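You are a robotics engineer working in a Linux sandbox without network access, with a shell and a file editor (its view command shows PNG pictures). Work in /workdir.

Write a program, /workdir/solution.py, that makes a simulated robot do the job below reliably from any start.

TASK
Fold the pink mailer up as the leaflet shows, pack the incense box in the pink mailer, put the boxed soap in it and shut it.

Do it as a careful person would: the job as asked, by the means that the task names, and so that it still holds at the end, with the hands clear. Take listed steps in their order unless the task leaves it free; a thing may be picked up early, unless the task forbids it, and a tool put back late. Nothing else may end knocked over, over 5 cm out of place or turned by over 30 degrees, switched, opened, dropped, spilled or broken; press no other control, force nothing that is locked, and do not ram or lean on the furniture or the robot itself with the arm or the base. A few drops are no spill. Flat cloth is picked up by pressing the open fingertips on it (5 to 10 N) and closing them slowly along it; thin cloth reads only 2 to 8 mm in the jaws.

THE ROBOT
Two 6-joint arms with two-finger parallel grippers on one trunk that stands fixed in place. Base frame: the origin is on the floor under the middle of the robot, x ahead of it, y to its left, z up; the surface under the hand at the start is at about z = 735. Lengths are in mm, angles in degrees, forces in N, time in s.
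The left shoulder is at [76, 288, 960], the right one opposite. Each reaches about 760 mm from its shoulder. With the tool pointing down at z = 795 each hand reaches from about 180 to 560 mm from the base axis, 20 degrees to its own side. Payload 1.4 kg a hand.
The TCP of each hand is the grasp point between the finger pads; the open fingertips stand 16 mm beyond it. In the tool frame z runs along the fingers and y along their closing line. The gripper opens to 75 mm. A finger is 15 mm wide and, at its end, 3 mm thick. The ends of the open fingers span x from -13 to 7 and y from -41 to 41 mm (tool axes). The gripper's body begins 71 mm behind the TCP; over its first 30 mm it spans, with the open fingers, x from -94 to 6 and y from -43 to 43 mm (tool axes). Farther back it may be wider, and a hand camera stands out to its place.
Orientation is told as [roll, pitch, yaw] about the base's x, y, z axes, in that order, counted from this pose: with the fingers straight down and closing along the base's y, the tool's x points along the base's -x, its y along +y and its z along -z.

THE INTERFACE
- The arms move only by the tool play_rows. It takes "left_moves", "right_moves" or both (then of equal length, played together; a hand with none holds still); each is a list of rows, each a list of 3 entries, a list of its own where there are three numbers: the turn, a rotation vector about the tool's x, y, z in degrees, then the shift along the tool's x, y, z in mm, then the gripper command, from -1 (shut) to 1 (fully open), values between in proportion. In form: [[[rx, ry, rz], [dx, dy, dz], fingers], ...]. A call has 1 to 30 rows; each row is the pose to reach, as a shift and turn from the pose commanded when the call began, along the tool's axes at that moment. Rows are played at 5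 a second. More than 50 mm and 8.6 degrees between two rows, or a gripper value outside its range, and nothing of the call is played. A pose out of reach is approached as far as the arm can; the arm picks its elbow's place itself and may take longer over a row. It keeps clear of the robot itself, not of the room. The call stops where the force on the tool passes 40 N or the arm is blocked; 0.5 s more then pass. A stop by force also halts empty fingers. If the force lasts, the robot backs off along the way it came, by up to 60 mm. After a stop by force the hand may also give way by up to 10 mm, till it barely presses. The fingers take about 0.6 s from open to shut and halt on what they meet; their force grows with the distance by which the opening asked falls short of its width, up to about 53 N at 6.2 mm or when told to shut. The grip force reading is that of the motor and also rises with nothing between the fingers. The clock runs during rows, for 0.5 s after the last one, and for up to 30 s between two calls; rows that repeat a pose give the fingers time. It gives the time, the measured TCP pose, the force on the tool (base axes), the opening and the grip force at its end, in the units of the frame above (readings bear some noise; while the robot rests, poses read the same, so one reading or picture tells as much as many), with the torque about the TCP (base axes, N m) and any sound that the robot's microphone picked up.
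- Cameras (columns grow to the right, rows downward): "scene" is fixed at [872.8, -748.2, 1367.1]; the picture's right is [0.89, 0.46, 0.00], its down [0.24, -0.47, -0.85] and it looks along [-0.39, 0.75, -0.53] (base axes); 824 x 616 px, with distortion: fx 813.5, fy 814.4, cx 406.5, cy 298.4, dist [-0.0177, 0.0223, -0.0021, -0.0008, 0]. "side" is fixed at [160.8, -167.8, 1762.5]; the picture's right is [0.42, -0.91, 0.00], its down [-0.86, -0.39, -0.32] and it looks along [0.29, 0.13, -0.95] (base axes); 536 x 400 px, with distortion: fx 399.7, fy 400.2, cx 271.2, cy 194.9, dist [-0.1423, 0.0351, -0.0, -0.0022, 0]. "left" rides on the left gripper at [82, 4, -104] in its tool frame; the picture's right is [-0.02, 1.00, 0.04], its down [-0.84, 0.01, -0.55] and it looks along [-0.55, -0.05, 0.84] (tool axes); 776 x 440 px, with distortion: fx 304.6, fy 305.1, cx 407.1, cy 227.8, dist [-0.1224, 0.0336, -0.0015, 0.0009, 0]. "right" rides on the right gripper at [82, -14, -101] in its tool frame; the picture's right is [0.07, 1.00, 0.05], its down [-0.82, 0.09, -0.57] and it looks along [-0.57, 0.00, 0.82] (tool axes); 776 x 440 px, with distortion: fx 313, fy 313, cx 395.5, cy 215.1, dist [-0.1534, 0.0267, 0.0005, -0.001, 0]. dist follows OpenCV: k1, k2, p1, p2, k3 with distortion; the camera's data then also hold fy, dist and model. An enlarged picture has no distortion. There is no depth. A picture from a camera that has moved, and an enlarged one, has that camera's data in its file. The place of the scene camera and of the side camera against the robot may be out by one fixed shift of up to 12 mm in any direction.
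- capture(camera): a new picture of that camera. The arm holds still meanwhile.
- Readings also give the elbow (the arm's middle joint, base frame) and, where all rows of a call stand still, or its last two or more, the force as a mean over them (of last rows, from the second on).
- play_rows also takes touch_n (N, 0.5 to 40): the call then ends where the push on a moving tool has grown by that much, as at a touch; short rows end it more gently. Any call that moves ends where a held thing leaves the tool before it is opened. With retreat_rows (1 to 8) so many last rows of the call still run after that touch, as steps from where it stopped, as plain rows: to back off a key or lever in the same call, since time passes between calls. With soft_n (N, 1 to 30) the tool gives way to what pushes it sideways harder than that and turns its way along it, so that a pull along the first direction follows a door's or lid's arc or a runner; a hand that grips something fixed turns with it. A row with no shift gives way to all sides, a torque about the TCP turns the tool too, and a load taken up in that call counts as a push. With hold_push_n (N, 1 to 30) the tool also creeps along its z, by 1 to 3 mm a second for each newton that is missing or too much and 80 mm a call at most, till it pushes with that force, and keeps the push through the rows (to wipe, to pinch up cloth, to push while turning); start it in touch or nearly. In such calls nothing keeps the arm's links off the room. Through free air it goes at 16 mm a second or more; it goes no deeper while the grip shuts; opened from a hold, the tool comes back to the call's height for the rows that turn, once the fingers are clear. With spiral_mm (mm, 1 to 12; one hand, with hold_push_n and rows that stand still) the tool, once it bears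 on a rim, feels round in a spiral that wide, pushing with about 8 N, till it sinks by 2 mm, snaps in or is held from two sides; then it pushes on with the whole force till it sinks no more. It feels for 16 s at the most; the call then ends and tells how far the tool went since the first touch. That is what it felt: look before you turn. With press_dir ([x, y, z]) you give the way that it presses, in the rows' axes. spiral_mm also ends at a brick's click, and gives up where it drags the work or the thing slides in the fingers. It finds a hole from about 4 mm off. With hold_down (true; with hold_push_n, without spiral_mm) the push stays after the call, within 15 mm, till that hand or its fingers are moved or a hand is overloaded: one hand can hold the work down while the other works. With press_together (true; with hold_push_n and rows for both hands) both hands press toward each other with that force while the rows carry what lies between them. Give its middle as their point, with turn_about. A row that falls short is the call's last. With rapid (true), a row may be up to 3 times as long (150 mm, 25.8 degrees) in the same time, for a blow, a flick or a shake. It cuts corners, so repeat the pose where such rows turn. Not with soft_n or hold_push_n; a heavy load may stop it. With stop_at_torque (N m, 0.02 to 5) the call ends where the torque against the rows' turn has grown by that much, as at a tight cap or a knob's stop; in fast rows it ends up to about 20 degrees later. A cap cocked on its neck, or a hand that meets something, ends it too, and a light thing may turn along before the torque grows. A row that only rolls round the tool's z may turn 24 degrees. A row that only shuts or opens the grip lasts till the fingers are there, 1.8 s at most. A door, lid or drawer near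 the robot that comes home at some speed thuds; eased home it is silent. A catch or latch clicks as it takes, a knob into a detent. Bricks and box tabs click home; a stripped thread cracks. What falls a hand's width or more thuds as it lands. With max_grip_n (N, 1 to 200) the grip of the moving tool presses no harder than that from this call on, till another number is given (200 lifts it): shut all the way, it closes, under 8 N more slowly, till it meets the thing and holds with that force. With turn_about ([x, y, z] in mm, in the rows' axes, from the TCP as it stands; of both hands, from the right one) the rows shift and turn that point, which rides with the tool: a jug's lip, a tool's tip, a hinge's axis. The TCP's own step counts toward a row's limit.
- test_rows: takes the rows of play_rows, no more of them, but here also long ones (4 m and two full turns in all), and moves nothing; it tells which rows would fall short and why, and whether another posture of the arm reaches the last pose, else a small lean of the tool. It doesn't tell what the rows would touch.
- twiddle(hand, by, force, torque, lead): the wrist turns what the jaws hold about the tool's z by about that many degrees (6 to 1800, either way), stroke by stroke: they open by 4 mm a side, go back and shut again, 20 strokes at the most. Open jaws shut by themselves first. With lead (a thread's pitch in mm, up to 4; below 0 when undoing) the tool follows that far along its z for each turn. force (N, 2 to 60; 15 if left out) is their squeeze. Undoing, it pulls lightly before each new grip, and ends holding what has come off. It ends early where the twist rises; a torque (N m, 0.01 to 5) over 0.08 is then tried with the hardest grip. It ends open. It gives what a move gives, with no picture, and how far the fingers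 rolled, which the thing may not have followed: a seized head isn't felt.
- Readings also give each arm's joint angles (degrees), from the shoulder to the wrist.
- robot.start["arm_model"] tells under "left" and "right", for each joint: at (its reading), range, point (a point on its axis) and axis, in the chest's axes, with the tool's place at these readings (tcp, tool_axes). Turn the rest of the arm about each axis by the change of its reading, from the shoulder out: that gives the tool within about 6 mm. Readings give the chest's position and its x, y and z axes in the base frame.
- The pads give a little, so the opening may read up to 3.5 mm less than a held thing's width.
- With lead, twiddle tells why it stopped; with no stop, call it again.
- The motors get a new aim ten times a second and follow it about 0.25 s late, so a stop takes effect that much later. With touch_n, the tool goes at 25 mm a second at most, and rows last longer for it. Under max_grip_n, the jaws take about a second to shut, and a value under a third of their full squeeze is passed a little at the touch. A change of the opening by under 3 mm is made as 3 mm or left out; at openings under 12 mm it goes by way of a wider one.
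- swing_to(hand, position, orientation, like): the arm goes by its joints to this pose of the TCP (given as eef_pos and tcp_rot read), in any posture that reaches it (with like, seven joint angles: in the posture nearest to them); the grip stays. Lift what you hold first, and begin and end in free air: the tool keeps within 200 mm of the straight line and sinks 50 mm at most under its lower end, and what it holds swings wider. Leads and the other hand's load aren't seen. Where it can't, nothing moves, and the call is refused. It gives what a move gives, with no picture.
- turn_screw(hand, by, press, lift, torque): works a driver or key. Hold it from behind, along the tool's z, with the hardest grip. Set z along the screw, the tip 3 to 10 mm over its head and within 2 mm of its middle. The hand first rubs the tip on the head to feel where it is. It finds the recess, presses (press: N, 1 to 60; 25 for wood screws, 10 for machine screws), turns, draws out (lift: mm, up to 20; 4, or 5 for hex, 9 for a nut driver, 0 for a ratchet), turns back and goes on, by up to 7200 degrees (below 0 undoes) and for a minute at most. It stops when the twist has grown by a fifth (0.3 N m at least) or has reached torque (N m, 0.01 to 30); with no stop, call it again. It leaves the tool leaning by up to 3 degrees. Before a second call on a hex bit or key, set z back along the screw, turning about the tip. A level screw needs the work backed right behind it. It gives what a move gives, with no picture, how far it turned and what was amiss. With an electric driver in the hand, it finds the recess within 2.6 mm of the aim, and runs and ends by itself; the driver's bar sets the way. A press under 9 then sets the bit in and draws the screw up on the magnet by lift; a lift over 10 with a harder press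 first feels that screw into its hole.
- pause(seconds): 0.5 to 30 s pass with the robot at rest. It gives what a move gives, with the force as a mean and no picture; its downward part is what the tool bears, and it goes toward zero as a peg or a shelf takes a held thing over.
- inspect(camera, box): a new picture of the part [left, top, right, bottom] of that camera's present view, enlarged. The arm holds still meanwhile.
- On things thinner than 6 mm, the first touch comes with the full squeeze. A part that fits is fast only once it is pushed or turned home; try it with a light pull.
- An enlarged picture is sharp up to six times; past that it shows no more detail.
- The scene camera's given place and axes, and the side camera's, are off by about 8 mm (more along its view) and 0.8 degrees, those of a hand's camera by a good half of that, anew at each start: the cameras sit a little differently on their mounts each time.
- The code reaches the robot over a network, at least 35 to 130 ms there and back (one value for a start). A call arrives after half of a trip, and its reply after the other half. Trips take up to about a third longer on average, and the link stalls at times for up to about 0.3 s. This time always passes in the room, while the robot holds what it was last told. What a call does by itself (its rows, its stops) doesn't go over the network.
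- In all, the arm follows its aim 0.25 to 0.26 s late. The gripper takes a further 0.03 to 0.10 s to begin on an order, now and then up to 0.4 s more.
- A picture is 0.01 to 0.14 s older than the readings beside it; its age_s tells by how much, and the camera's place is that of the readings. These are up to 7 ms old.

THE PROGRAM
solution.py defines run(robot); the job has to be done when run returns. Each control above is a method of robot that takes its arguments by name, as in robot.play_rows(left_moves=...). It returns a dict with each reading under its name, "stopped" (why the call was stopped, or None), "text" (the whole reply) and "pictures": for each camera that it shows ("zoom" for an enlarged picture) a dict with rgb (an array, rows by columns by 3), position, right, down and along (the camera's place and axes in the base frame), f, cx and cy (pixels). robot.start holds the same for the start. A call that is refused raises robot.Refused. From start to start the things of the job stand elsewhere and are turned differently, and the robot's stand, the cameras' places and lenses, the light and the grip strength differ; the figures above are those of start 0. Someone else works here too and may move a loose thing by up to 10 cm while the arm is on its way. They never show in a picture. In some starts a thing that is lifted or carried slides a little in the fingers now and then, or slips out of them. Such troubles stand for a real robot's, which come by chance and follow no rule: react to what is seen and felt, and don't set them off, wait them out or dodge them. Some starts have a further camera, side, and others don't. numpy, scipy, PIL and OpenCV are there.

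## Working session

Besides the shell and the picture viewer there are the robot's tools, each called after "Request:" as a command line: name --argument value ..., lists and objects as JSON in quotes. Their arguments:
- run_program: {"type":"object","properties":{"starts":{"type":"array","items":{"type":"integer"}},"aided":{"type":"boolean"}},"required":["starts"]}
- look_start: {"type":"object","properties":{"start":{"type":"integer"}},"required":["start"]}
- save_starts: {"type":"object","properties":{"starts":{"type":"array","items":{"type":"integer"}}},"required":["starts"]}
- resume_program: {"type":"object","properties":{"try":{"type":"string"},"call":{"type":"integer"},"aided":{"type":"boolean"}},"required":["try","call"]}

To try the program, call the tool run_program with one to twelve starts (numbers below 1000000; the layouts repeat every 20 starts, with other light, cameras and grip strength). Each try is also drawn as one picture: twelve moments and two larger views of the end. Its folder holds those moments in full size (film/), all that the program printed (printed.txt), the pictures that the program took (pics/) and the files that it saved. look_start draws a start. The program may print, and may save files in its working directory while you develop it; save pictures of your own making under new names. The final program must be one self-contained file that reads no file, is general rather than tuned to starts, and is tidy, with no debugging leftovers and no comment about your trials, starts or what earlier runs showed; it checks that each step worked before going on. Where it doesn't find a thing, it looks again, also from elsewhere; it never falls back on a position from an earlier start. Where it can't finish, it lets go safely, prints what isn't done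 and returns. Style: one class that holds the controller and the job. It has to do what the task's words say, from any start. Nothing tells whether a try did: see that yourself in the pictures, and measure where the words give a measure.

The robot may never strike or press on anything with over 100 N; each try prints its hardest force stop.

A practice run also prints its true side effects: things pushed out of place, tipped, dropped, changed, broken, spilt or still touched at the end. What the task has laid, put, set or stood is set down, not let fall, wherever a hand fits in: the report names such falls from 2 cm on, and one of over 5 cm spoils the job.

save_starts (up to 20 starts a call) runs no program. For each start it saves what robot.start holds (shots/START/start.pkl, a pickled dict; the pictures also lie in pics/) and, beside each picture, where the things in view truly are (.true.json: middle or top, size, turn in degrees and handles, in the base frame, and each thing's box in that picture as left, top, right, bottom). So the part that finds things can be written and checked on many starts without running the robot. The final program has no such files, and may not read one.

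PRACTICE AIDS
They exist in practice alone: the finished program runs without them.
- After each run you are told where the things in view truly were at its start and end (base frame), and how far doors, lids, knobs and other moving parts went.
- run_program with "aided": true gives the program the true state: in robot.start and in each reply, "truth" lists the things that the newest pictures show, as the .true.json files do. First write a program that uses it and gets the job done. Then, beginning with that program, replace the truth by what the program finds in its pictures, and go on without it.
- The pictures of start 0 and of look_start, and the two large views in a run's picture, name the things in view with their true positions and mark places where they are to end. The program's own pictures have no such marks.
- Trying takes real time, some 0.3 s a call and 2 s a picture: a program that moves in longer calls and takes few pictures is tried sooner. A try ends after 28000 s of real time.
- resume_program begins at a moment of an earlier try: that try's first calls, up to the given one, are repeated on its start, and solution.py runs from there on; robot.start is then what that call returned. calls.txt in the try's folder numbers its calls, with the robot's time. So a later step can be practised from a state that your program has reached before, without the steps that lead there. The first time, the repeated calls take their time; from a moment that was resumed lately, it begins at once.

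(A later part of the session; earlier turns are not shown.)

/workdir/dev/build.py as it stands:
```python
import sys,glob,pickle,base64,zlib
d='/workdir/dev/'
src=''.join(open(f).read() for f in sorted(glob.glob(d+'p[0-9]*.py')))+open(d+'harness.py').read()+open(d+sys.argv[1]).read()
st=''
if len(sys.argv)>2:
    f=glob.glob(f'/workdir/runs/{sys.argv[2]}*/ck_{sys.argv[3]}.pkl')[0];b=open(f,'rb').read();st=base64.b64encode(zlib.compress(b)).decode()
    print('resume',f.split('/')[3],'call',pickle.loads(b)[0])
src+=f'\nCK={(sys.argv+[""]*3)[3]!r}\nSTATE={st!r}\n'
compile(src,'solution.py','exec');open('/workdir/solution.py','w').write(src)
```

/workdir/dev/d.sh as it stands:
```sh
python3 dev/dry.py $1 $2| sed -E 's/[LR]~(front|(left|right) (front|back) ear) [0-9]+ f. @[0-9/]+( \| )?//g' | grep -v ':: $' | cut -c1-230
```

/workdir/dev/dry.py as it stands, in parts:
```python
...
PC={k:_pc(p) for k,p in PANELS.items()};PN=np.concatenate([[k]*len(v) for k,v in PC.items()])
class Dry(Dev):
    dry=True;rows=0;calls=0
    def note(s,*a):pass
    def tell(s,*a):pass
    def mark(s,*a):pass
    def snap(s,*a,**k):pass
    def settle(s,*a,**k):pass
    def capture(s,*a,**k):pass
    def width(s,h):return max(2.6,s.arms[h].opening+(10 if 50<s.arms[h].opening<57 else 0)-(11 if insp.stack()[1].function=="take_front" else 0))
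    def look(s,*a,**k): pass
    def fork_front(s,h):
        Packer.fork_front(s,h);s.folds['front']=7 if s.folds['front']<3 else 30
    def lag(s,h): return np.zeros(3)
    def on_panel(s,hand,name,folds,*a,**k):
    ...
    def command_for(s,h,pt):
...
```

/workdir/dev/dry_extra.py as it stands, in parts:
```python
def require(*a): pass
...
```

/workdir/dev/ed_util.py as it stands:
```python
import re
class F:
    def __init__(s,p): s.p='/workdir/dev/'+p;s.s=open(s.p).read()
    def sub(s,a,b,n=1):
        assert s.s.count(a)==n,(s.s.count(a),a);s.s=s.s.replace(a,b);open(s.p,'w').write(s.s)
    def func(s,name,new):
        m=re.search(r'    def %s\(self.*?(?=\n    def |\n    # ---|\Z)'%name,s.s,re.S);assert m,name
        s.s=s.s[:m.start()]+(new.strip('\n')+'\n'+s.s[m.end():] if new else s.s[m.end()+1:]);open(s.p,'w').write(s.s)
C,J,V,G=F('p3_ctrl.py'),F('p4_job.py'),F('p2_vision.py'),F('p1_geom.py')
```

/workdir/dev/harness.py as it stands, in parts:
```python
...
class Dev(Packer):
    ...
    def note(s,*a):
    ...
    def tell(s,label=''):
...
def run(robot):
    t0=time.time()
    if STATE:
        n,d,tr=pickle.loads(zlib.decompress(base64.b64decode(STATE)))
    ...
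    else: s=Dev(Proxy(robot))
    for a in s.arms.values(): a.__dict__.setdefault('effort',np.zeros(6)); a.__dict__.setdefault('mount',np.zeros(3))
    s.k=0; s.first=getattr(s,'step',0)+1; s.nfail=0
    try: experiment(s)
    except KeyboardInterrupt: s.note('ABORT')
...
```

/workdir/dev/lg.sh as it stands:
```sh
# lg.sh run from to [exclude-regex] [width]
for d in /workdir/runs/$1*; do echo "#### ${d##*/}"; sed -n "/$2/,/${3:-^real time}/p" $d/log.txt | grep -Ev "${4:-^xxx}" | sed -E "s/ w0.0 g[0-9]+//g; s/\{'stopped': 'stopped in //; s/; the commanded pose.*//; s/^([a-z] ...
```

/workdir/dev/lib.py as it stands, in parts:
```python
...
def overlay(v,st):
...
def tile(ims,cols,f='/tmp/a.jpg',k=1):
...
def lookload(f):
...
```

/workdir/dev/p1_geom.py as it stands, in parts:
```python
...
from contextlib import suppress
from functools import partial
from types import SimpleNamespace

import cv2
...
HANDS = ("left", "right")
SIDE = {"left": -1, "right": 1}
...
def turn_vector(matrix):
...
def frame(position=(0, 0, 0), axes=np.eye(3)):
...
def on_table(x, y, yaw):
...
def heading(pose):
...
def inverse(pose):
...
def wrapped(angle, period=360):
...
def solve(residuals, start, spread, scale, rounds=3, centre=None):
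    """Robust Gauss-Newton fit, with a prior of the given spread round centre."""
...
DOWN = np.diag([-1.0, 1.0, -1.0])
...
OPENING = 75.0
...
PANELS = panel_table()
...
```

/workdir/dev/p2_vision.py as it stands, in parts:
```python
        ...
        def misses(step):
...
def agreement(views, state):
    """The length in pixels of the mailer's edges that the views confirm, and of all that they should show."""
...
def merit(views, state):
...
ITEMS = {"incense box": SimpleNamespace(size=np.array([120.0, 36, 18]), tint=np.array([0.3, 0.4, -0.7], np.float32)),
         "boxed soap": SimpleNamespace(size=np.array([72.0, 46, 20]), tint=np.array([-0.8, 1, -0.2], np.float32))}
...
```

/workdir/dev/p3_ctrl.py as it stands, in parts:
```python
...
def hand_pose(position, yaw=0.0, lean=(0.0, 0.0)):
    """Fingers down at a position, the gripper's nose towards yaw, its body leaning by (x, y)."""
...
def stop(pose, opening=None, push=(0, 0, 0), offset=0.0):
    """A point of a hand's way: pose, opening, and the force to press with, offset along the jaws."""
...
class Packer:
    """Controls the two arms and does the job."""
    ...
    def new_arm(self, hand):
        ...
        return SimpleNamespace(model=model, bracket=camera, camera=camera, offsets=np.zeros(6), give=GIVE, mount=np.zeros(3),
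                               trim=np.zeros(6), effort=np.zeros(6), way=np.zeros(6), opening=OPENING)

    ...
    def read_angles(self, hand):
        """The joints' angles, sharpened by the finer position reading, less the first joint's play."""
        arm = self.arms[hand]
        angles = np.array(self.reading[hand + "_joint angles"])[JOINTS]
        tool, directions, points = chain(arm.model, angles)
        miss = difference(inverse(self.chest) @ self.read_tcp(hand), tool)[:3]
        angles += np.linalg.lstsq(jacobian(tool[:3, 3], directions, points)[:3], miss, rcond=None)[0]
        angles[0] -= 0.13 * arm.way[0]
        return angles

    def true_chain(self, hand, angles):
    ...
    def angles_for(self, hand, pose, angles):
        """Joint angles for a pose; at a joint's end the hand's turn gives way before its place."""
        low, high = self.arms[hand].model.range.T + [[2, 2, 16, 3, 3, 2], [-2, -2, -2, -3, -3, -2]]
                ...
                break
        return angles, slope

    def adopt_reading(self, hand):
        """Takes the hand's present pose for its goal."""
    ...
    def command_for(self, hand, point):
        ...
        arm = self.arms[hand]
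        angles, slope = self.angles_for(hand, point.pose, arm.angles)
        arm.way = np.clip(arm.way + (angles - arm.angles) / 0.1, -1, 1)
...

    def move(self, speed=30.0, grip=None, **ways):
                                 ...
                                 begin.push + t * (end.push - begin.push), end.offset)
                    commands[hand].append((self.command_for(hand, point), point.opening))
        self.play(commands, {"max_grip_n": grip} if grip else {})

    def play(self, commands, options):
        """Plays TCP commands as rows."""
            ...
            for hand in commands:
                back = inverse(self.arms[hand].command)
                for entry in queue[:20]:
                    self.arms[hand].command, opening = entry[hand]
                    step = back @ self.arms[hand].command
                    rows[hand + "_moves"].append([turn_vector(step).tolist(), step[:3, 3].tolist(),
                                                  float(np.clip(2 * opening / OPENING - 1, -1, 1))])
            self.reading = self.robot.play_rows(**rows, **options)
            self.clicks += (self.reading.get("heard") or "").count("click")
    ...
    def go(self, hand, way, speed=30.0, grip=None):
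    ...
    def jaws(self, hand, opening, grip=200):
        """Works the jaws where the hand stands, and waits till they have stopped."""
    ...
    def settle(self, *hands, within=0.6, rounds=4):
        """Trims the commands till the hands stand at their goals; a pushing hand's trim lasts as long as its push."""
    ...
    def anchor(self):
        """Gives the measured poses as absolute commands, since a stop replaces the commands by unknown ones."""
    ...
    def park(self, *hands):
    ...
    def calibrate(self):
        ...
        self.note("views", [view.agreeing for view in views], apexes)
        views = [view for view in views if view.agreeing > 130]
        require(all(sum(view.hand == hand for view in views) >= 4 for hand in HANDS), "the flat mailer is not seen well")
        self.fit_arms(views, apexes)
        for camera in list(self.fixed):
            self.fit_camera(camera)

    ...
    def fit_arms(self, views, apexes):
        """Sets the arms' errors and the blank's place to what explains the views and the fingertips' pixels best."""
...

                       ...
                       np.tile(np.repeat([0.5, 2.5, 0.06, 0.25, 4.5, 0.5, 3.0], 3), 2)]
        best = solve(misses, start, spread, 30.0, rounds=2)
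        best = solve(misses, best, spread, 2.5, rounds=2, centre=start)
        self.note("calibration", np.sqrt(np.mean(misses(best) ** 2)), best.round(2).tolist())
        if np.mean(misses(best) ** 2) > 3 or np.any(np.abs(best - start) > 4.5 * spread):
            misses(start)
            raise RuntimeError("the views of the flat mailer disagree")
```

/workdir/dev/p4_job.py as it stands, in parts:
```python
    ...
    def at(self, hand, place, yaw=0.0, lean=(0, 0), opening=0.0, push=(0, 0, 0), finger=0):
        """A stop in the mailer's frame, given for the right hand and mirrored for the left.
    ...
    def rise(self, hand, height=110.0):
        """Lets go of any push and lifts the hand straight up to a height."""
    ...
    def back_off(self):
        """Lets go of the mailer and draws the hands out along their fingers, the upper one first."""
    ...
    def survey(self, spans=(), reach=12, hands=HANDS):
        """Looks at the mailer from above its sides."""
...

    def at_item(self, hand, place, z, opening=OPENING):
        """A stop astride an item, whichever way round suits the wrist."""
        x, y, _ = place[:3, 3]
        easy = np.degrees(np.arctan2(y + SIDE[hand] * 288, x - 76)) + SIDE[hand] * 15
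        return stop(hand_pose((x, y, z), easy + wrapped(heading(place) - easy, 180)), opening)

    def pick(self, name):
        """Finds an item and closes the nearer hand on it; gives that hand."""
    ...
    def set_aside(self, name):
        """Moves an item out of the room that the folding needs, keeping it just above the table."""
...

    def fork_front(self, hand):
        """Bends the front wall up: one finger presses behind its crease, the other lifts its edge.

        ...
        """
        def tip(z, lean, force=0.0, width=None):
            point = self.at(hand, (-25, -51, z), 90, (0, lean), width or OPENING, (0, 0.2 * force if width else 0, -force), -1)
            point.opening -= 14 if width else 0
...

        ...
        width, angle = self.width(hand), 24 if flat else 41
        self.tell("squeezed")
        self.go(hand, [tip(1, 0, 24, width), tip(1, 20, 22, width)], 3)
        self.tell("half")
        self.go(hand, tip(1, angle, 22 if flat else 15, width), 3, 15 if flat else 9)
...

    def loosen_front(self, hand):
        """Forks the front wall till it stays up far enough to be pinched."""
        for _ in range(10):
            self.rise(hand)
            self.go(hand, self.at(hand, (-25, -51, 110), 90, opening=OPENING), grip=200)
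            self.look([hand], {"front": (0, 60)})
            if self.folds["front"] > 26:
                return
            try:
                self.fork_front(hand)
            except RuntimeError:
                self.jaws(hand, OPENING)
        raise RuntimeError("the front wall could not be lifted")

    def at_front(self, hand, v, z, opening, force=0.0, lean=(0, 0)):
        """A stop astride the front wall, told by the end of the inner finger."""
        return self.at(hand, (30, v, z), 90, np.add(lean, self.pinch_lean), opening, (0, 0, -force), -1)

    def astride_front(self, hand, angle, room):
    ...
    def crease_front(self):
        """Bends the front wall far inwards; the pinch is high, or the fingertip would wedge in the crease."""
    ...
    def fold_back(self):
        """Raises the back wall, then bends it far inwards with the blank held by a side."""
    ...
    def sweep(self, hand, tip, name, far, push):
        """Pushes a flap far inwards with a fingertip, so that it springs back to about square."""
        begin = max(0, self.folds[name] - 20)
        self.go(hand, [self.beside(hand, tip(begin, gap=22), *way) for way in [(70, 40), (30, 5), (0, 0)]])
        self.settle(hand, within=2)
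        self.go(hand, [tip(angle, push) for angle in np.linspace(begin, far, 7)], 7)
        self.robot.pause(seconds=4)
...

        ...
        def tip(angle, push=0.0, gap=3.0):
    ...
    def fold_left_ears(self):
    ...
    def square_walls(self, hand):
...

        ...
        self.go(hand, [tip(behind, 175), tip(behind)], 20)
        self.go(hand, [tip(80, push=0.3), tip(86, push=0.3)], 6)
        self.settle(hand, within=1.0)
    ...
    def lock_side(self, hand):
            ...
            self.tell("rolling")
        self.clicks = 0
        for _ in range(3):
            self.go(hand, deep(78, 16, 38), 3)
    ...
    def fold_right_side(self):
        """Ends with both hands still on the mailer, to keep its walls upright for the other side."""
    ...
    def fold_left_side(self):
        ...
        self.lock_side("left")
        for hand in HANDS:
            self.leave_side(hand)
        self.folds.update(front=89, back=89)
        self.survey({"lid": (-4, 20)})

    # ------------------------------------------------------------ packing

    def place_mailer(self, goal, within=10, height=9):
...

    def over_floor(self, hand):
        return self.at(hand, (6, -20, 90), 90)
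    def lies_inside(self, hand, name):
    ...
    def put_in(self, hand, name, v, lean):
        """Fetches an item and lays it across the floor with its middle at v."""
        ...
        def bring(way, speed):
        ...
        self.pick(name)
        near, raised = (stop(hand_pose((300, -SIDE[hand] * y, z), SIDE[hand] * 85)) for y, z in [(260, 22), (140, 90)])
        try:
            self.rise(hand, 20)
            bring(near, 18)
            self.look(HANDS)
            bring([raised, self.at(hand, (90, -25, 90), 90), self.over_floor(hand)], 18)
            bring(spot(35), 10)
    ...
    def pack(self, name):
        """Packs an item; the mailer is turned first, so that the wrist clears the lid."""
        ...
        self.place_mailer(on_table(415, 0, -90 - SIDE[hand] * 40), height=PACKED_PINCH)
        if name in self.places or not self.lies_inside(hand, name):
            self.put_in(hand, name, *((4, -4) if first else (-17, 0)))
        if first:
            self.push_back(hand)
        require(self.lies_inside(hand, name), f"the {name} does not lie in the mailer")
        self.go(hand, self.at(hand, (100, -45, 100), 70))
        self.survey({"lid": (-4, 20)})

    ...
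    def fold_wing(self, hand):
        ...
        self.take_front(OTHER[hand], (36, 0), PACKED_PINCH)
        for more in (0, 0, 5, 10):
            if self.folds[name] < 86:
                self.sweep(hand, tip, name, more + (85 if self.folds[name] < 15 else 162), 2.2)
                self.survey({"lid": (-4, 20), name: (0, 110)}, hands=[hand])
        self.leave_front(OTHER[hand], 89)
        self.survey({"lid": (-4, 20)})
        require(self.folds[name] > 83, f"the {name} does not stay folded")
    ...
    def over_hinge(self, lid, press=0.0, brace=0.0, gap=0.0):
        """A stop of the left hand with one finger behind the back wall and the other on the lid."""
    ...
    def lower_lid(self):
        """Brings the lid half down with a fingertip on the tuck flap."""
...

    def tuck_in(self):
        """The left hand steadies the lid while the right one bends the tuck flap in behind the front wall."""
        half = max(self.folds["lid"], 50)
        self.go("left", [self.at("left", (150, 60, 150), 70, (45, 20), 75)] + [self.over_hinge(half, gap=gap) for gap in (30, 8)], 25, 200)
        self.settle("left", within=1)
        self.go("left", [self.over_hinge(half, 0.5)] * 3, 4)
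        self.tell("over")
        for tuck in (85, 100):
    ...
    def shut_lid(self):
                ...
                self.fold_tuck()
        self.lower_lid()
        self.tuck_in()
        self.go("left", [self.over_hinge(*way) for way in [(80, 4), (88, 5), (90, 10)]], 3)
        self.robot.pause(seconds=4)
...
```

```bash
cd /workdir; cat > /tmp/p.py <<'E'
exec(open('dev/ed_util.py').read())
G.sub("from functools import partial\n","from functools import partial\nfrom itertools import cycle\n")
J.sub("def fork_front(self, hand):","def fork_front(self, hand, heel):")
J.sub("point = self.at(hand, (-25, -51, z), 90,","point = self.at(hand, (-25, heel, z), 90,")
J.sub('''        self.tell("squeezed")
        self.go(hand, [tip(1, 0, 24''','''        self.tell("squeezed")
        require(width > 60 or self.folds["front"] > 16, "the outer finger missed the front wall's edge")
        self.go(hand, [tip(1, 0, 24''')
J.func('loosen_front','''    def loosen_front(self, hand):
        """Forks the front wall till it stays up far enough to be pinched; after a vain stroke the fork is set differently."""
        heels, before = cycle([-52, -55, -50, -57]), np.inf
        for _ in range(12):
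            self.rise(hand)
            self.go(hand, self.at(hand, (-25, -52, 110), 90, opening=OPENING), grip=200)
            self.look([hand], {"front": (0, 60)})
            if self.folds["front"] > 26:
                return
            if self.folds["front"] < before + 3:
                heel = next(heels)
            before = self.folds["front"]
            try:
                self.fork_front(hand, heel)
            except RuntimeError:
                self.jaws(hand, OPENING)
        raise RuntimeError("the front wall could not be lifted")
''')
J.func('at_item','''    def at_item(self, hand, place, z, opening=OPENING):
        """A stop astride an item, whichever way round suits the wrist; in doubt, the way the hand stands."""
        x, y, _ = place[:3, 3]
        easy = np.degrees(np.arctan2(y + SIDE[hand] * 288, x - 76)) + SIDE[hand] * 10
        easy += np.clip(wrapped(heading(self.arms[hand].goal @ frame(axes=DOWN)) - easy), -9, 9)
        return stop(hand_pose((x, y, z), easy + wrapped(heading(place) - easy, 180)), opening)
''')
J.sub('''        if name in self.places or not self.lies_inside(hand, name):
            self.put_in(hand, name, *((4, -4) if first else (-17, 0)))
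''','''        beside, packed = self.at(hand, (100, -45, 100), 70), False
        if name not in self.places:
            self.park(*HANDS)
            self.go(hand, [self.by_the_trunk(hand, 140, 100), beside])
            packed = self.lies_inside(hand, name)
            if not packed:
                self.go(hand, [beside, self.by_the_trunk(hand, 140, 100)])
        if not packed:
            self.put_in(hand, name, *((4, -4) if first else (-17, 0)))
''')
J.sub('''        self.go(hand, self.at(hand, (100, -45, 100), 70))
''','''        self.go(hand, beside)
''')
J.sub('''        near, raised = (stop(hand_pose((300, -SIDE[hand] * y, z), SIDE[hand] * 85)) for y, z in [(260, 22), (140, 90)])
''','')
J.sub("bring(near, 18)","bring(self.by_the_trunk(hand, 260, 22), 18)")
J.sub("bring([raised, ","bring([self.by_the_trunk(hand, 140, 90), ")
J.sub('''    def over_floor(self, hand):''','''    def by_the_trunk(self, hand, out, z):
        """A stop on the way between the hand's side of the table and the mailer's front."""
        return stop(hand_pose((300, -SIDE[hand] * out, z), SIDE[hand] * 85), 0)

    def over_floor(self, hand):''')
C.sub("        return angles, slope\n","        return angles, slope, np.linalg.norm(miss)\n")
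C.sub('''"""Joint angles for a pose; at a joint's end the hand's turn gives way before its place."""''','''"""Joint angles, Jacobian and miss for a pose; at a joint's end the hand's turn gives way before its place."""''')
C.sub("angles, slope = self.angles_for(hand, point.pose, arm.angles)","angles, slope, arm.miss = self.angles_for(hand, point.pose, arm.angles)")
C.sub('''                    commands[hand].append((self.command_for(hand, point), point.opening))
''','''                    commands[hand].append((self.command_for(hand, point), point.opening))
                    if self.arms[hand].miss > 14:
                        self.break_off(f"the {hand} arm can't follow its way")
''')
C.sub('''                for hand in HANDS:
                    self.adopt_reading(hand)
                self.anchor()
                raise RuntimeError(why or "a pose is out of reach")
            else:
                del queue[:20]
''','''                self.break_off(why or "a pose is out of reach")
            else:
                del queue[:20]

    def break_off(self, trouble):
        """Leaves both hands where they are and gives the present step up."""
        for hand in HANDS:
            self.arms[hand].opening = self.arms[hand].asked
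            self.adopt_reading(hand)
        self.anchor()
        raise RuntimeError(trouble)
''')
C.sub('''                back = inverse(self.arms[hand].command)
                for entry in queue[:20]:
                    self.arms[hand].command, opening = entry[hand]
                    step = back @ self.arms[hand].command
                    rows[hand + "_moves"].append([turn_vector(step).tolist(), step[:3, 3].tolist(),
                                                  float(np.clip(2 * opening / OPENING - 1, -1, 1))])
''','''                arm = self.arms[hand]
                back = inverse(arm.command)
                for entry in queue[:20]:
                    arm.command, arm.asked = entry[hand]
                    step = back @ arm.command
                    rows[hand + "_moves"].append([turn_vector(step).tolist(), step[:3, 3].tolist(),
                                                  float(np.clip(2 * arm.asked / OPENING - 1, -1, 1))])
''')
C.sub("way=np.zeros(6), opening=OPENING)","way=np.zeros(6), opening=OPENING, asked=OPENING)")
C.sub('''        views = [view for view in views if view.agreeing > 130]
        require(all(sum(view.hand == hand for view in views) >= 4 for hand in HANDS), "the flat mailer is not seen well")
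        self.fit_arms(views, apexes)
''','''        self.fit_arms([view for view in views if view.agreeing > 130], apexes)
''')
C.sub('''        best = solve(misses, start, spread, 30.0, rounds=2)
        best = solve(misses, best, spread, 2.5, rounds=2, centre=start)
        self.note("calibration", np.sqrt(np.mean(misses(best) ** 2)), best.round(2).tolist())
        if np.mean(misses(best) ** 2) > 3 or np.any(np.abs(best - start) > 4.5 * spread):
            misses(start)
            raise RuntimeError("the views of the flat mailer disagree")
''','''        while all(sum(view.hand == hand for view in views) >= 4 for hand in HANDS):
            best = solve(misses, solve(misses, start, spread, 30.0, rounds=2), spread, 2.5, rounds=2, centre=start)
            errors = np.mean(misses(best)[-6 * len(views):].reshape(-1, 6) ** 2, 1)
            self.note("calibration", errors, best.round(2).tolist())
            if errors.max() < 5 and np.all(np.abs(best - start) < 4.5 * spread):
                return
            del views[errors.argmax()]
        misses(start)
        raise RuntimeError("the flat mailer is not seen well")
''')
s=open('dev/dry.py').read()
s=s.replace("def fork_front(s,h):\n        Packer.fork_front(s,h)","def fork_front(s,h,k):\n        Packer.fork_front(s,h,k)").replace("    def lag(s,h)","    def anchor(s):pass\n    def lag(s,h)")
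s=s.replace("class Dry(Dev):","share_inside=lambda *a:1\nclass Dry(Dev):")
open('dev/dry.py','w').write(s)
E
python3 /tmp/p.py; cat dev/dry_extra.py; cat > dev/ed.py <<'E'
def experiment(s):
    s.carriers={n:'left' if p[1,3]>0 else 'right' for n,p in s.places.items()}
    s.see_item=lambda h,n:on_table(390,-SIDE[s.carriers[n]]*425,0)
    s.holds=lambda *a:True
    s.true_items=lambda:0
    s.mailer=on_table(350,0,-97)
    s.crease_front();s.mailer=on_table(360,-5,-97);s.fold_back();s.fold_left_ears();s.fold_right_side();s.fold_left_side()
    print('PACK')
    for n in ITEMS:
        s.pack(n);print('again');q=iter([0,1]);globals()['share_inside']=lambda *a:next(q,1);s.back_off();s.survey();s.pack(n)
    print('SHUT')
    s.shut_lid();s.park(*HANDS)
E
python3 dev/build.py ed.py 067_start45 front; sed -i "s/a.__dict__.setdefault('effort',np.zeros(6));/a.__dict__.setdefault('asked',a.opening);/" dev/dry.py dev/harness.py; sh dev/d.sh 22 6 > /tmp/o; sed -n '/PACK/,/SHUT/p' /tmp/o;  grep -E "shelf|shifted|arms|ik |table|dry|yaw|Error" /tmp/o
```

```text
def require(*a): pass
Dry.true_items=lambda s:0
Dry.see_item=lambda s,c,n:s.last_place
Dry.holds=lambda s,h,n:True
_sg=Packer.sightings
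def _s(s,n):
    s.last_place=s.places[n]; return _sg(s,n)
Dry.sightings=_s
Dry.clicks=property(lambda s:2,lambda s,v:None)
resume 067_start45 call 202
PACK
slide_mailer:1093<place_mailer:1379 :: L~left inner 1 f- @0/8 | L~left top 2 f- @2/8 | 
again
back_off:903<experiment:1726 :: shifted left -1 z238 @4/5
rise:875<back_off:904 :: shifted left -1 z238 @0/2
back_off:903<experiment:1726 :: shifted left -1 z238 @0/5
rise:875<back_off:904 :: shifted left -1 z238 @0/2
rise:875<survey:923 :: shifted left -1 z238 @0/2
rise:875<survey:923 :: shifted left -1 z238 @0/2
crease_front:1143<experiment:1723 :: ik left -7 [ 30.  70.  59.  85.  45. -66.] @3/4
back_off:903<experiment:1726 :: shifted left -1 z238 @4/5
rise:875<back_off:904 :: shifted left -1 z238 @0/2
back_off:903<experiment:1726 :: shifted left -1 z238 @0/5
rise:875<back_off:904 :: shifted left -1 z238 @0/2
rise:875<survey:923 :: shifted left -1 z238 @0/2
rise:875<survey:923 :: shifted left -1 z238 @0/2Traceback (most recent call last):
  File "/workdir/dev/dry.py", line 71, in <module>
    experiment(s);print('dry: rows',s.rows,'calls',s.calls)
    ~~~~~~~~~~^^^
  File "/workdir/solution.py", line 1726, in experiment
    s.pack(n);print('again');q=iter([0,1]);globals()['share_inside']=lambda *a:next(q,1);s.back_off();s.survey();s.pack(n)
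                                                                                                                 ~~~~~~^^^
  File "/workdir/solution.py", line 1446, in pack
    self.put_in(hand, name, *((4, -4) if first else (-17, 0)))
    ~~~~~~~~~~~^^^^^^^^^^^^^^^^^^^^^^^^^^^^^^^^^^^^^^^^^^^^^^^
  File "/workdir/solution.py", line 1408, in put_in
    self.pick(name)
    ~~~~~~~~~^^^^^^
  File "/workdir/solution.py", line 953, in pick
    for place in self.sightings(name):
                 ~~~~~~~~~~~~~~^^^^^^
  File "<string>", line 7, in _s
KeyError: 'incense box'
```

```bash
cd /workdir; sed -i 's/s.last_place=s.places\[n\];/s.last_place=s.places.get(n,on_table(390,-SIDE[s.carriers[n]]*425,0));/' dev/dry_extra.py; cat > dev/ef.py <<'E'
def experiment(s):
    import copy,io,contextlib,os,sys
    s.carriers={n:'left' if p[1,3]>0 else 'right' for n,p in s.places.items()}
    s.mailer=on_table(355,0,-97)
    steps=[('crease_front',),('fold_back',),('fold_left_ears',),('fold_right_side',),('fold_left_side',),('pack','incense box'),('pack','boxed soap'),('fold_wing','left'),('fold_wing','right'),('shut_lid',)]
    D=type(s);mv=D.move;saved=[]
    def move(t,*a,**k):
        mv(t,*a,**k)
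        if t is s:
            fr=[f for f in insp.stack()[1:] if f.function not in('go','approach','rise','jaws') and 'solution' in f.filename][:2]
            key='<'.join('%s:%d'%(f.function,f.lineno) for f in fr)
            if saved and saved[-1][1]==key: saved.pop()
            if fr[0].function not in('stand_by','park','hold'): saved.append((cur,key,copy.deepcopy({k:v for k,v in s.__dict__.items() if k!='robot'})))
        else:
            t.left-=1
            if t.left<0: raise StopIteration
    D.move=move
    norm=lambda l:[(l.split('::')[0].strip().split('<experiment')[0],re.sub(r' -?\d+ ',' ',re.sub(r'(row|z\d|\[|@).*','',p)).strip()) for p in l.split('::')[1].split('|')]
    o=io.StringIO()
    with contextlib.redirect_stdout(o):
        for cur in steps: getattr(s,cur[0])(*cur[1:])
    seen={x for l in o.getvalue().split('\n') if '::' in l for x in norm(l)}
    N,I=int(os.environ['N']),int(os.environ['I'])
    for cur,key,d in saved[len(saved)*I//N:len(saved)*(I+1)//N]:
        t=D.__new__(D);t.__dict__.update(d);t.robot=s.robot;t.left=18;o=io.StringIO()
        with contextlib.redirect_stdout(o):
            try: t.back_off();t.survey();getattr(t,cur[0])(*cur[1:])
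            except StopIteration: pass
            except RuntimeError as e:
                if 'StopIter' not in str(e): print('EXC ::',e)
        new=[x for l in o.getvalue().split('\n') if '::' in l for x in norm(l) if x not in seen and 'shifted' not in x[1] and not(x[0].startswith('back_off') and re.search(' f.$',x[1]) and 'arms' not in x[1])]
        seen|=set(new)
        if new: print(cur[-1],key,'=>',' ; '.join(a+' '+','.join(dict.fromkeys(y for x,y in new if x==a)) for a in dict(new))[:330],flush=True)
E
python3 dev/build.py ef.py 067_start45 front; nproc; time (for i in 0 1; do N=2 I=$i OMP_NUM_THREADS=1 python3 dev/dry.py 15 3 > /tmp/f$i 2>&1 & done; wait); cat /tmp/f0 /tmp/f1
```

```text
resume 067_start45 call 202
2
crease_front take_front:1060<crease_front:1142 => move:1724<back_off:903 L~front f-
crease_front crease_front:1143<experiment:1737 => move:1724<back_off:903 ik left ; move:1724<rise:875 ik left ; move:1724<survey:925 ik left ; move:1724<crease_front:1143 L~front f+
crease_front crease_front:1146<experiment:1737 => move:1724<back_off:903 L~front f+
fold_back take_front:1060<lift_back:1173 => move:1724<rise:875 L~front f-
fold_left_ears take_front:1060<fold_left_ears:1234 => move:1724<back_off:903 R~front f+
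fold_left_ears sweep:1207<fold_ear:1228 => move:1724<back_off:903 L~left back ear f+
fold_left_ears sweep:1209<fold_ear:1228 => move:1724<back_off:903 L~left back ear f-
fold_left_ears sweep:1207<fold_ear:1228 => move:1724<back_off:903 L~left front ear f-
fold_left_ears sweep:1209<fold_ear:1228 => move:1724<back_off:903 L~left front ear f+
fold_right_side square_walls:1259<fold_right_side:1347 => move:1724<back_off:903 R~right wing f+
fold_right_side take_front:1059<square_walls:1268 => move:1724<square_walls:1262 L~left back ear f+,R~right wing f- ; move:1724<square_walls:1263 R~right wing f-
fold_right_side square_walls:1269<fold_right_side:1347 => move:1724<square_walls:1265 L~left back ear f+
fold_right_side sweep:1207<fold_ear:1228 => move:1724<back_off:903 R~right back ear f-
fold_right_side sweep:1209<fold_ear:1228 => move:1724<back_off:903 R~right back ear f+
fold_right_side sweep:1209<fold_ear:1228 => move:1724<back_off:903 R~right wing body
fold_right_side sweep:1207<fold_ear:1228 => move:1724<back_off:903 R~right front ear f+
fold_right_side sweep:1209<fold_ear:1228 => move:1724<back_off:903 R~front f-
fold_right_side straighten_lid:1281<fold_right_side:1350 => move:1724<back_off:903 R~tuck f-
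fold_left_side leave_side:1342<fold_left_side:1360 => move:1724<back_off:903 R~right outer f-
fold_left_side survey:923<fold_left_side:1368 => move:1724<fold_left_side:1358 R~right inner f+ ; move:1724<rise:875 R~right inner f+ ; move:1724<survey:925 R~right inner f+ ; move:1724<stand_by:887 R~right inner f+ ; move:1724<approach:880 R~right inner f+ ; move:1724<approach:881 R~right inner f+ ; move:1724<lift_side:1303 R~right top f+,R~right back ear f+
incense box take_front:1059<place_mailer:1378 => move:1724<back_off:903 ik right ; move:1724<rise:875 ik right
dry: rows 2406 calls 393
incense box take_front:1062<place_mailer:1378 => move:1724<back_off:903 L~front f+,ik right ; move:1724<rise:875 ik right
incense box slide_mailer:1093<place_mailer:1379 => move:1724<back_off:903 L~front f- ; move:1724<rise:875 L~front f-
incense box pick:958<put_in:1408 => move:1724<back_off:903 ik left ; move:1724<rise:875 ik left
incense box pick:959<put_in:1408 => move:1724<survey:925 ik right
incense box bring:1404<put_in:1414 => move:1724<survey:925 L~tuck f+
boxed soap take_front:1060<place_mailer:1378 => move:1724<back_off:903 R~front f+
boxed soap pick:959<put_in:1408 => move:1724<survey:925 ik left
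boxed soap bring:1404<put_in:1414 => move:1724<survey:925 R~tuck f-
left sweep:1212<fold_wing:1469 => move:1724<back_off:903 L~left wing f-
left sweep:1209<fold_wing:1469 => move:1724<back_off:903 L~lid f-,L~left wing f+
right sweep:1212<fold_wing:1469 => move:1724<back_off:903 R~right wing f+
right sweep:1209<fold_wing:1469 => move:1724<back_off:903 R~lid f+,R~right wing f-
shut_lid fold_tuck:1488<shut_lid:1548 => move:1724<survey:925 L~left wing f-
shut_lid fold_tuck:1490<shut_lid:1548 => move:1724<back_off:903 L~back f-,L~back f+ ; move:1724<rise:875 L~back f-
shut_lid fold_tuck:1492<shut_lid:1548 => move:1724<survey:925 L~lid f-
shut_lid tuck_in:1527<shut_lid:1550 => move:1724<back_off:903 R~tuck f-
shut_lid tuck_in:1536<shut_lid:1550 => move:1724<rise:875 R~tuck f-
shut_lid survey:923<shut_lid:1557 => move:1724<lower_lid:1518 R~front f-,R~lid f-,R~front f+ ; move:1724<tuck_in:1527 R~front f+,R~lid f- ; move:1724<tuck_in:1529 R~front f+,L~back f+ ; move:1724<tuck_in:1532 R~front f+,R~lid f-,R~front f-,R~tuck f- ; move:1724<tuck_in:1536<shut_lid:1550 arms f-/body,L~lid f-,R~lid f-,R~front f-,R~tuck f+,arms f-/f-,R~front f+
dry: rows 2406 calls 393
real	4m21.809s
user	7m34.583s
sys	0m2.474s
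```

```bash
cd /workdir; cat > dev/st.py <<'E'
import re,glob,sys
for f in sorted(glob.glob('/workdir/runs/%s*/log.txt'%sys.argv[1])):
    t=open(f).read();o=[f.split('/')[3][9:]]
    def seg(a,b): 
        m=re.search('mark %s (.*?)(mark %s |\\Z)'%(a,b),t,re.S);return m[1] if m else ''
    L=lambda s,k:','.join(re.findall(r' %s (-?\d+\([-+]\w+)\)'%k,s)).replace('(','').replace('+0','').replace('-0','')
    o+=['F',L(seg('aside2','crease'),'front'),'B',L(seg('crease','back'),'back')]
    e=seg('back','ears');o+=['Le',L(e,'left back ear'),L(e,'left front ear')]
    r=seg('ears','right');o+=['sq',L(r,'front').split(',')[0],L(r,'back').split(',')[0],'Re',L(r,'right back ear'),L(r,'right front ear')]
    o+=['eased',r.count('\neased'),seg('right','left').count('\neased')]
    w=seg('soap','shut');o+=['W',L(w,'left wing'),L(w,'right wing'),'T',L(w,'tuck'),'lid',','.join(L(w,'lid').split(',')[-2:])]
    print(*o)
E
python3 dev/st.py 067
```

```text
41 F -1-1,11+1,11,27-1,48-1,78-1 B 78+2 Le 86+1 94 sq 89+2 90+1 Re 88 86-2 eased 1 2 W   T  lid 
45 F 1+1,12+1,23-1,32-2,47,78 B 78+3 Le 83-1 92 sq 87 91+2 Re 88+2 93+4 eased 2 1 W 18+2,91+1 18+2,92+1 T 49+1,76-4 lid 48+3,93+2
46 F 0,7,23-1,38-1,48,83+4 B 76 Le 83 91 sq 88+2 88 Re 91+2 96+5 eased 1 1 W 19+3,94+1 18+1,91+1 T 44-3,73-2 lid 50+4,93+2
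47 F -1-1,11+1,24-2,37-2,48,80+2 B 77+1 Le 85 89-2 sq 89+2 90+1 Re 91+1 96+5 eased 2 1 W 17+1,92 17+1,99+6 T 50+4,75-2 lid 50+3,94+3
48 F 0,13+2,26,37-2,48,79 B 76+1 Le 83 90-1 sq 90+3 89-1 Re 89 91+2 eased 1 1 W 41+1,95+2 19+3,95+2 T 48-1,82+2 lid 46+1,93+2
49 F  B  Le   sq   Re   eased 0 0 W   T  lid 
51 F 0,12+1,20,30-1,48,78 B 78+2 Le 85+1 96+4 sq 89+2 92+3 Re 90 93+3 eased 1 1 W 24,90 18+2,92+1 T 50,78-1 lid 51+3,92+1
56 F 0,9-1,24-1,44-2,50,80+2 B 76 Le 85+1 93 sq 90+3 92 Re 92+3 94+4 eased 5 2 W 17+2,100+5 18+3,96+6 T 45-2,80+3 lid 46+3,93+2
57 F 0,12,24-2,37-2,47-1,78 B 76 Le 85+1 90-1 sq 88 88-1 Re 90-1 93+2 eased 1 1 W 18+2,93 17,93+1 T 47-2,76-3 lid 50+3,92+1
58 F 1+1,13+1,7+2,7+1,6+1,7+2,7+1,6+1,6,22+1,33-2,38+3,49,78-1 B 76+1 Le 83-2 91+1 sq 91+3 88-1 Re 87-1 94+5 eased 1 1 W 30+2,92+1 62+46,94+4 T 42-3,64-5 lid 52+3,94+3
```

```bash
cd /workdir; sh dev/lg.sh 067_start56 "^straight" "mark right" "^xxx" 130; sh dev/lg.sh 067_start57 "^straight" "^rolling" "^xxx" 130;  sh dev/lg.sh 067_start58 "mark lwing" "mark rwing" "^xxx" 130; cat > dev/lk.py <<'E'
exec(open('/workdir/dev/lib.py').read())
import sys
d=lookload(glob.glob('/workdir/runs/%s*/look%03d.pkl'%(sys.argv[1],int(sys.argv[2])))[0]);V=d['views'];t={**d['fit'],**{k:d['true'][k] for k in d['spans']}}
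print(agreement(V,d['fit']),agreement(V,t),[[round(merit([v],x)) for v in V] for x in (d['fit'],t)])
tile([cv2.resize(overlay(v,x),(520,360),interpolation=cv2.INTER_AREA) for x in (d['fit'],t) for v in V],len(V),k=min(1,2.6/len(V)))
E
python3 dev/lk.py 067_start58 $(grep "right wing 62" runs/067_start58/log.txt | cut -c5-6)
```

```text
#### 067_start56
straight lid:-6 Rfe:90? | R 56.4,59.0,161.9 e 1.4,-0.2,-0.7 F -0,-2,-0
look42 x 423(+1) y 0(-2) yaw -91(+1) back 90(-2) lid 1(+2)
tilted [425, -3, 744] y-93 t6 lid:-1 Lo:5 | L -92.9,7.1,10.4 e -1.7,-1.9,1.1 F 1,1,-0 w2.5 g30 | R 244.9,-20.9,5.6 e -0.1,-0.9,-0.
down [424, -1, 733] y-93 t0 Lo:1 Ro:5 Rt:2 Ri:2 | L -93.6,4.3,6.0 e -3.7,-4.7,-0.9 F -2,-3,6 w2.5 g29 | R 212.1,-20.9,2.4 e 0.7,-0
(18, 9, 8) Ro:18 Rt:9 Ri:8 | R 200.1,-19.3,47.7 e 0.2,0.7,1.7 F 2,2,-2
(40, 6, 6) Ro:38 | R 175.0,-13.7,81.2 e -0.4,-1.9,-0.5 F 1,1,-1
(65, 6, 6) Ro:64 Rt:8 Ri:7 | R 133.5,3.7,107.4 e -0.3,-5.0,-1.5 F 1,-0,0
(89, 7, 7) Ro:86 Rt:10 Ri:9 Rw:-3 | R 87.0,24.5,115.3 e 2.1,-0.5,-0.6 F 1,0,-0
(91, 20, 16) Rt:28 Ri:17 | R 88.4,25.0,88.0 e 0.3,0.0,0.6 F 1,-0,2 w63.8 g0
(91, 46, 15) lid:-2 Ro:89 Rt:34 Ri:30 Rw:-4 | R 75.8,26.5,78.6 e 0.1,1.5,4.3 F 1,0,3 w66.8 g0
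rolling Ri:61 | R 73.9,25.7,56.7 e 3.4,0.7,-0.9 F 0,-1,3 w63.9 g0
rolling Ri:79 | R 73.8,24.5,46.9 e 4.2,-0.5,-2.2 F -0,-0,2 w57.1 g0
rolling Ri:94 | R 71.7,23.1,38.0 e -0.4,-1.9,0.0 F 2,-1,3 w48.4 g0
rolling Ro:90 Rt:33 Ri:112 | R 75.6,23.6,30.2 e -1.9,-1.4,-0.8 F -0,-2,2 w35.9 g1
low Rt:32 Ri:117 Rw:-3 | R 73.9,28.1,22.5 e -4.1,3.1,6.5 F -1,-3,7 w39.3 g0
squeezed [424, -2, 733] y-93 t0 Rt:54 Ri:124 | R 86.6,28.6,21.8 e -3.4,3.6,3.8 F -4,1,0 w9.0 g28
eased Rt:58 Ri:122 | R 88.2,29.4,20.9 e 0.2,4.4,5.9 F -1,-1,1 w8.4 g33
eased B:91 Rt:69 Ri:111 Rw:-2 | R 89.6,26.3,16.9 e 1.6,1.3,1.9 F 1,-3,22 w8.7 g34
eased Rt:70 | R 93.6,20.6,9.3 e 5.6,-4.4,-5.7 F 2,-4,28 w8.7 g34
low Ro:89 Rt:63 Ri:94 | R 78.4,27.5,20.1 e 0.4,2.5,4.1 F 0,-1,5 w38.1 g1
squeezed Ro:90 Rt:65 Ri:115 | R 86.0,27.4,20.2 e -4.0,2.4,2.2 F -1,0,3 w8.5 g36
eased Rt:70 Ri:110
  ! 473 play_rows {'heard': 'click, click'}
eased [423, -2, 733] y-93 t0 Rt:85 Ri:96 | R 87.2,23.5,15.0 e -0.8,-1.5,-0.0 F 1,-1,20 w8.8 g32
right! F:87 B:91 lid:-3? tuck:1? Lfe:92 Lbe:92 Lt:1 Rfe:90 Rbe:90 Ro:90 Rt:84 Ri:96 Rw:-2 
== mark right call 475 t 696.9
#### 067_start57
straight lid:-7 Rfe:90? | R 55.8,68.9,159.8 e 0.8,-1.5,-2.4 F -0,-2,0
look38 x 423(+1) y -0(-2) yaw -91(+1) back 88(-1) lid 1(+2)
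tilted [424, 1, 745] y-92 t6 lid:-1? Lo:6 | L -91.2,6.6,8.5 e -0.1,-2.4,-0.8 F -1,-0,-0 w2.6 g29 | R 245.3,-19.7,6.5 e 0.4,0.3,-0.
down [423, 3, 734] y-93 t0 Lo:1 Ro:6 Rt:3 Ri:2 | L -93.3,4.3,6.3 e -3.4,-4.7,-0.6 F -3,-1,11 w2.6 g28 | R 211.8,-19.4,2.6 e 0.5,0.
(18, 9, 8) Ro:19 Rt:9 Ri:8 | R 199.3,-17.1,48.0 e -0.6,2.9,2.0 F 1,1,-1
(40, 6, 6) Ro:39 | R 173.5,-14.1,81.9 e -1.9,-2.3,0.1 F 1,1,-0
(65, 6, 6) Ro:66 Rt:8 Ri:7 | R 131.6,4.4,108.5 e -2.2,-4.2,-0.4 F 1,0,-1
(89, 7, 7) Ro:90 | R 82.9,25.0,118.9 e -2.0,-0.0,3.0 F 1,-1,0
(91, 20, 16) Rt:25 Ri:14 | R 85.9,24.9,89.3 e -2.1,-0.1,1.9 F 1,-0,2 w64.2 g0
(91, 46, 15) Rt:49 | R 73.5,23.8,76.1 e -2.3,-1.2,1.8 F 0,0,2 w67.2 g0
rolling Rt:88 Ri:12 | R 74.2,17.4,48.9 e 3.7,-7.6,-8.7 F -1,-2,2 w64.3 g0
#### 067_start58
== mark lwing call 929 t 1259.0
pinched [423, -4, 745] y-91 t0 | L -30.7,-58.0,23.9 e -0.7,0.9,-0.1 F -0,0,0 w2.2 g31
over [422, -4, 746] y-91 t1 lid:7 Rw:33 | R 101.4,40.4,122.8 e 11.0,19.9,3.1 F 4,3,0
look82 x 416(-0) y -0(+0) yaw -91(-0) lid 4(-3) right wing 62(+46)
over [422, -3, 745] y-90 t0 B:91? lid:-5 Rw:156 | R 44.5,47.4,120.6 e 0.5,3.4,1.8 F 1,-2,1
look84 x 419(+2) y 1(+0) yaw -91(+0) lid -1(+4) right wing 94(+4)
look85 x 417(+0) y -0(-1) yaw -90(+1) lid -1(+0)
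rwing! [422, -3, 745] y-91 t0 F:90? B:89? lid:-2? Lfe:90 Lbe:90 Lo:90 Lt:82 Li:97 Lw:91 Rfe:90 Rbe:90 Ro:90 Rt:85 Ri:95 Rw:91 
== mark rwing call 974 t 1328.1
(np.float64(1893.1599403479481), np.float64(6117.762656823211)) (np.float64(1680.2718483904077), np.float64(6158.8321854666865)) [[-103, 171, 173], [-148, 33, 132]]
```

View /tmp/a.jpg

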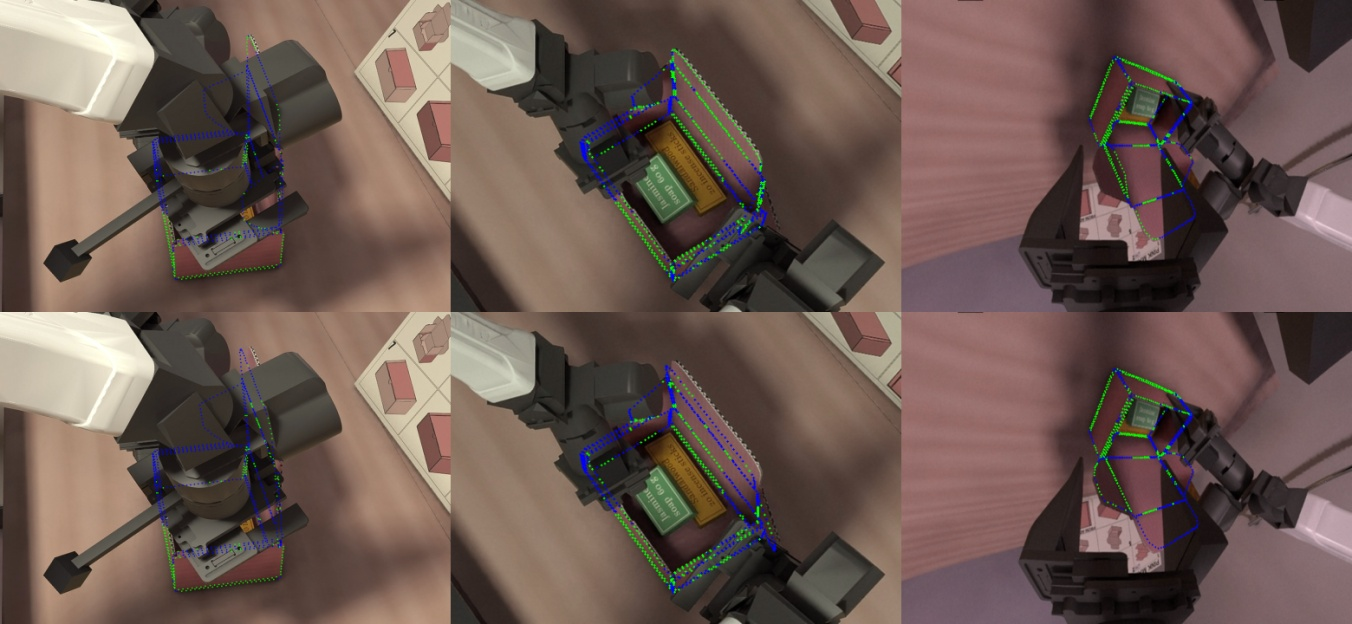

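```bash
cd /workdir; cat > /tmp/p.py <<'E'
exec(open('dev/ed_util.py').read())
J.sub("        begin = max(0, self.folds[name] - 20)\n","")
J.sub("tip(begin, gap=22)","tip(0, gap=22)")
J.sub("np.linspace(begin, far, 7)","np.linspace(0, far, 7)")
J.sub('''        for more in (0, 0, 5, 10):
            if self.folds[name] < 86:
                self.sweep(hand, tip, name, more + (85 if self.folds[name] < 15 else 162), 2.2)
                self.survey({"lid": (-4, 20), name: (0, 110)}, hands=[hand])
''','''        for more in (0, 0, 5, 10):
            if self.folds[name] < 86:
                far = more + (85 if self.folds[name] < 13 else 162)
                self.sweep(hand, tip, name, far, 2.2)
                self.survey({"lid": (-4, 20), name: (0, 0.64 * far)}, hands=[hand])
''')
J.sub("tip(86, push=0.3)","tip(85.3, push=0.3)")
J.sub("        self.clicks = 0\n        for _ in range(3):","        self.clicks = 0\n        for _ in range(6):")
J.sub('''    def tuck_in(self):
        """The left hand steadies the lid while the right one bends the tuck flap in behind the front wall."""
        half = max(self.folds["lid"], 50)
        self.go("left", [self.at("left", (150, 60, 150), 70, (45, 20), 75)] + [self.over_hinge(half, gap=gap) for gap in (30, 8)], 25, 200)
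        self.settle("left", within=1)
        self.go("left", [self.over_hinge(half, 0.5)] * 3, 4)
''','''    def steady_lid(self, lid):
        self.go("left", [self.at("left", (150, 60, 150), 70, (45, 20), 75)] + [self.over_hinge(lid, gap=gap) for gap in (30, 8)], 25, 200)
        self.settle("left", within=1)
        self.go("left", [self.over_hinge(lid, 0.5)] * 3, 4)

    def tuck_in(self):
        """The left hand steadies the lid while the right one bends the tuck flap in behind the front wall."""
        half = max(self.folds["lid"], 50)
        self.steady_lid(half)
''')
J.sub('''        self.lower_lid()
        self.tuck_in()
''','''        if self.folds["lid"] < 66:
            self.lower_lid()
            self.tuck_in()
        else:
            self.steady_lid(self.folds["lid"])
''')
E
python3 /tmp/p.py; cat > dev/ed.py <<'E'
def experiment(s):
    s.carriers={n:'left' if p[1,3]>0 else 'right' for n,p in s.places.items()}
    s.mailer=on_table(350,0,-97)
    s.crease_front();s.mailer=on_table(360,-5,-97);s.fold_back();s.fold_left_ears();s.fold_right_side();s.fold_left_side()
    print('PACK')
    for n in ITEMS:
        s.pack(n);print('again');q=iter([0,1]);globals()['share_inside']=lambda *a:next(q,1);s.survey();s.pack(n)
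    print('SHUT')
    s.shut_lid();s.folds['lid']=80;s.shut_lid();s.park(*HANDS)
    s.folds=dict.fromkeys(PANELS,0.)
    for n in ITEMS:
      h=s.carriers[n]
      for x,y in ((300,200),(560,200),(300,480),(560,440),(450,391)):
        for yaw in (-90,-75,-45,0,60,80):
          s.places={n:on_table(x,-SIDE[h]*y,-SIDE[h]*yaw)};s.park(h);s.set_aside(n)
E
python3 dev/build.py ed.py 067_start45 front;  sh dev/d.sh 22 6 > /tmp/o; sed -n '/PACK/,/SHUT/p' /tmp/o;  grep -E "shelf|shifted|arms|ik |table|dry|yaw|Error" /tmp/o | awk '!s[$1 $3 $4]++'
```

```text
resume 067_start45 call 202
PACK
slide_mailer:1093<place_mailer:1378 :: L~left inner 1 f- @0/8 | L~left top 2 f- @2/8 | 
again
slide_mailer:1093<place_mailer:1378 :: R~lid 0 body @0/8 | R~tuck 0 wrist @1/8 | R~right wing 0 cam @2/8 | 
again
SHUT
crease_front:1143<experiment:1726 :: ik left -7 [ 30.  70.  59.  85.  45. -66.] @3/4
fold_tuck:1488<shut_lid:1551 :: ik right -17 [  9.  46.  37.  85.  38. -87.] @0/4
fold_tuck:1490<shut_lid:1551 :: ik right -9 [ 15.  51.  36.  85.  38. -86.] @0/6 | L~back 2 f- @0/6 | R~tuck 1 f- @1/6
pick:965<set_aside:994 :: shifted left -1 z6 @0/1
jaws:699<pick:968 :: shifted left -1 z6 @0/2
approach:880<pick:959 :: ik left -8 [ 21.  70.  25.  85. 105. -73.] @0/1
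approach:881<pick:959 :: ik left -8 [ 21.  70.  25.  85. 105. -73.] @0/1
approach:882<pick:959 :: ik left -7 [ 21.  73.  23.  85. 105. -73.] @0/1
approach:880<pick:964 :: ik left -3 [ 19.  78.  19.  85. 100. -73.] @0/1
approach:881<pick:964 :: ik left -16 [ 14.  80.  18.  85.  85. -77.] @0/1
approach:882<pick:964 :: ik left -16 [ 14.  80.  18.  85.  85. -77.] @0/1Traceback (most recent call last):
  File "/workdir/dev/dry.py", line 71, in <module>
    experiment(s);print('dry: rows',s.rows,'calls',s.calls)
    ~~~~~~~~~~^^^
  File "/workdir/solution.py", line 1737, in experiment
    s.places={n:on_table(x,-SIDE[h]*y,-SIDE[h]*yaw)};s.park(h);s.set_aside(n)
                                                               ~~~~~~~~~~~^^^
  File "/workdir/solution.py", line 994, in set_aside
    self.lay_aside(self.pick(name), name)
                   ~~~~~~~~~^^^^^^
  File "/workdir/solution.py", line 964, in pick
    self.approach(hand, self.at_item(hand, place, 30), 30, 1.0)
    ~~~~~~~~~~~~~^^^^^^^^^^^^^^^^^^^^^^^^^^^^^^^^^^^^^^^^^^^^^^
  File "/workdir/solution.py", line 880, in approach
    self.go(hand, above, 35, 200)
    ~~~~~~~^^^^^^^^^^^^^^^^^^^^^^
  File "/workdir/solution.py", line 690, in go
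    self.move(speed, grip, **{hand: way})
    ~~~~~~~~~^^^^^^^^^^^^^^^^^^^^^^^^^^^^
  File "/workdir/dev/dry.py", line 40, in move
    s.f1=dict(s.folds,**s.held);Packer.move(s,speed,**leg)
                                ~~~~~~~~~~~^^^^^^^^^^^^^^^
  File "/workdir/solution.py", line 646, in move
    self.break_off(f"the {hand} arm can't follow its way")
    ~~~~~~~~~~~~~~^^^^^^^^^^^^^^^^^^^^^^^^^^^^^^^^^^^^^^^^
  File "/workdir/solution.py", line 687, in break_off
    raise RuntimeError(trouble)
RuntimeError: the left arm can't follow its way
```

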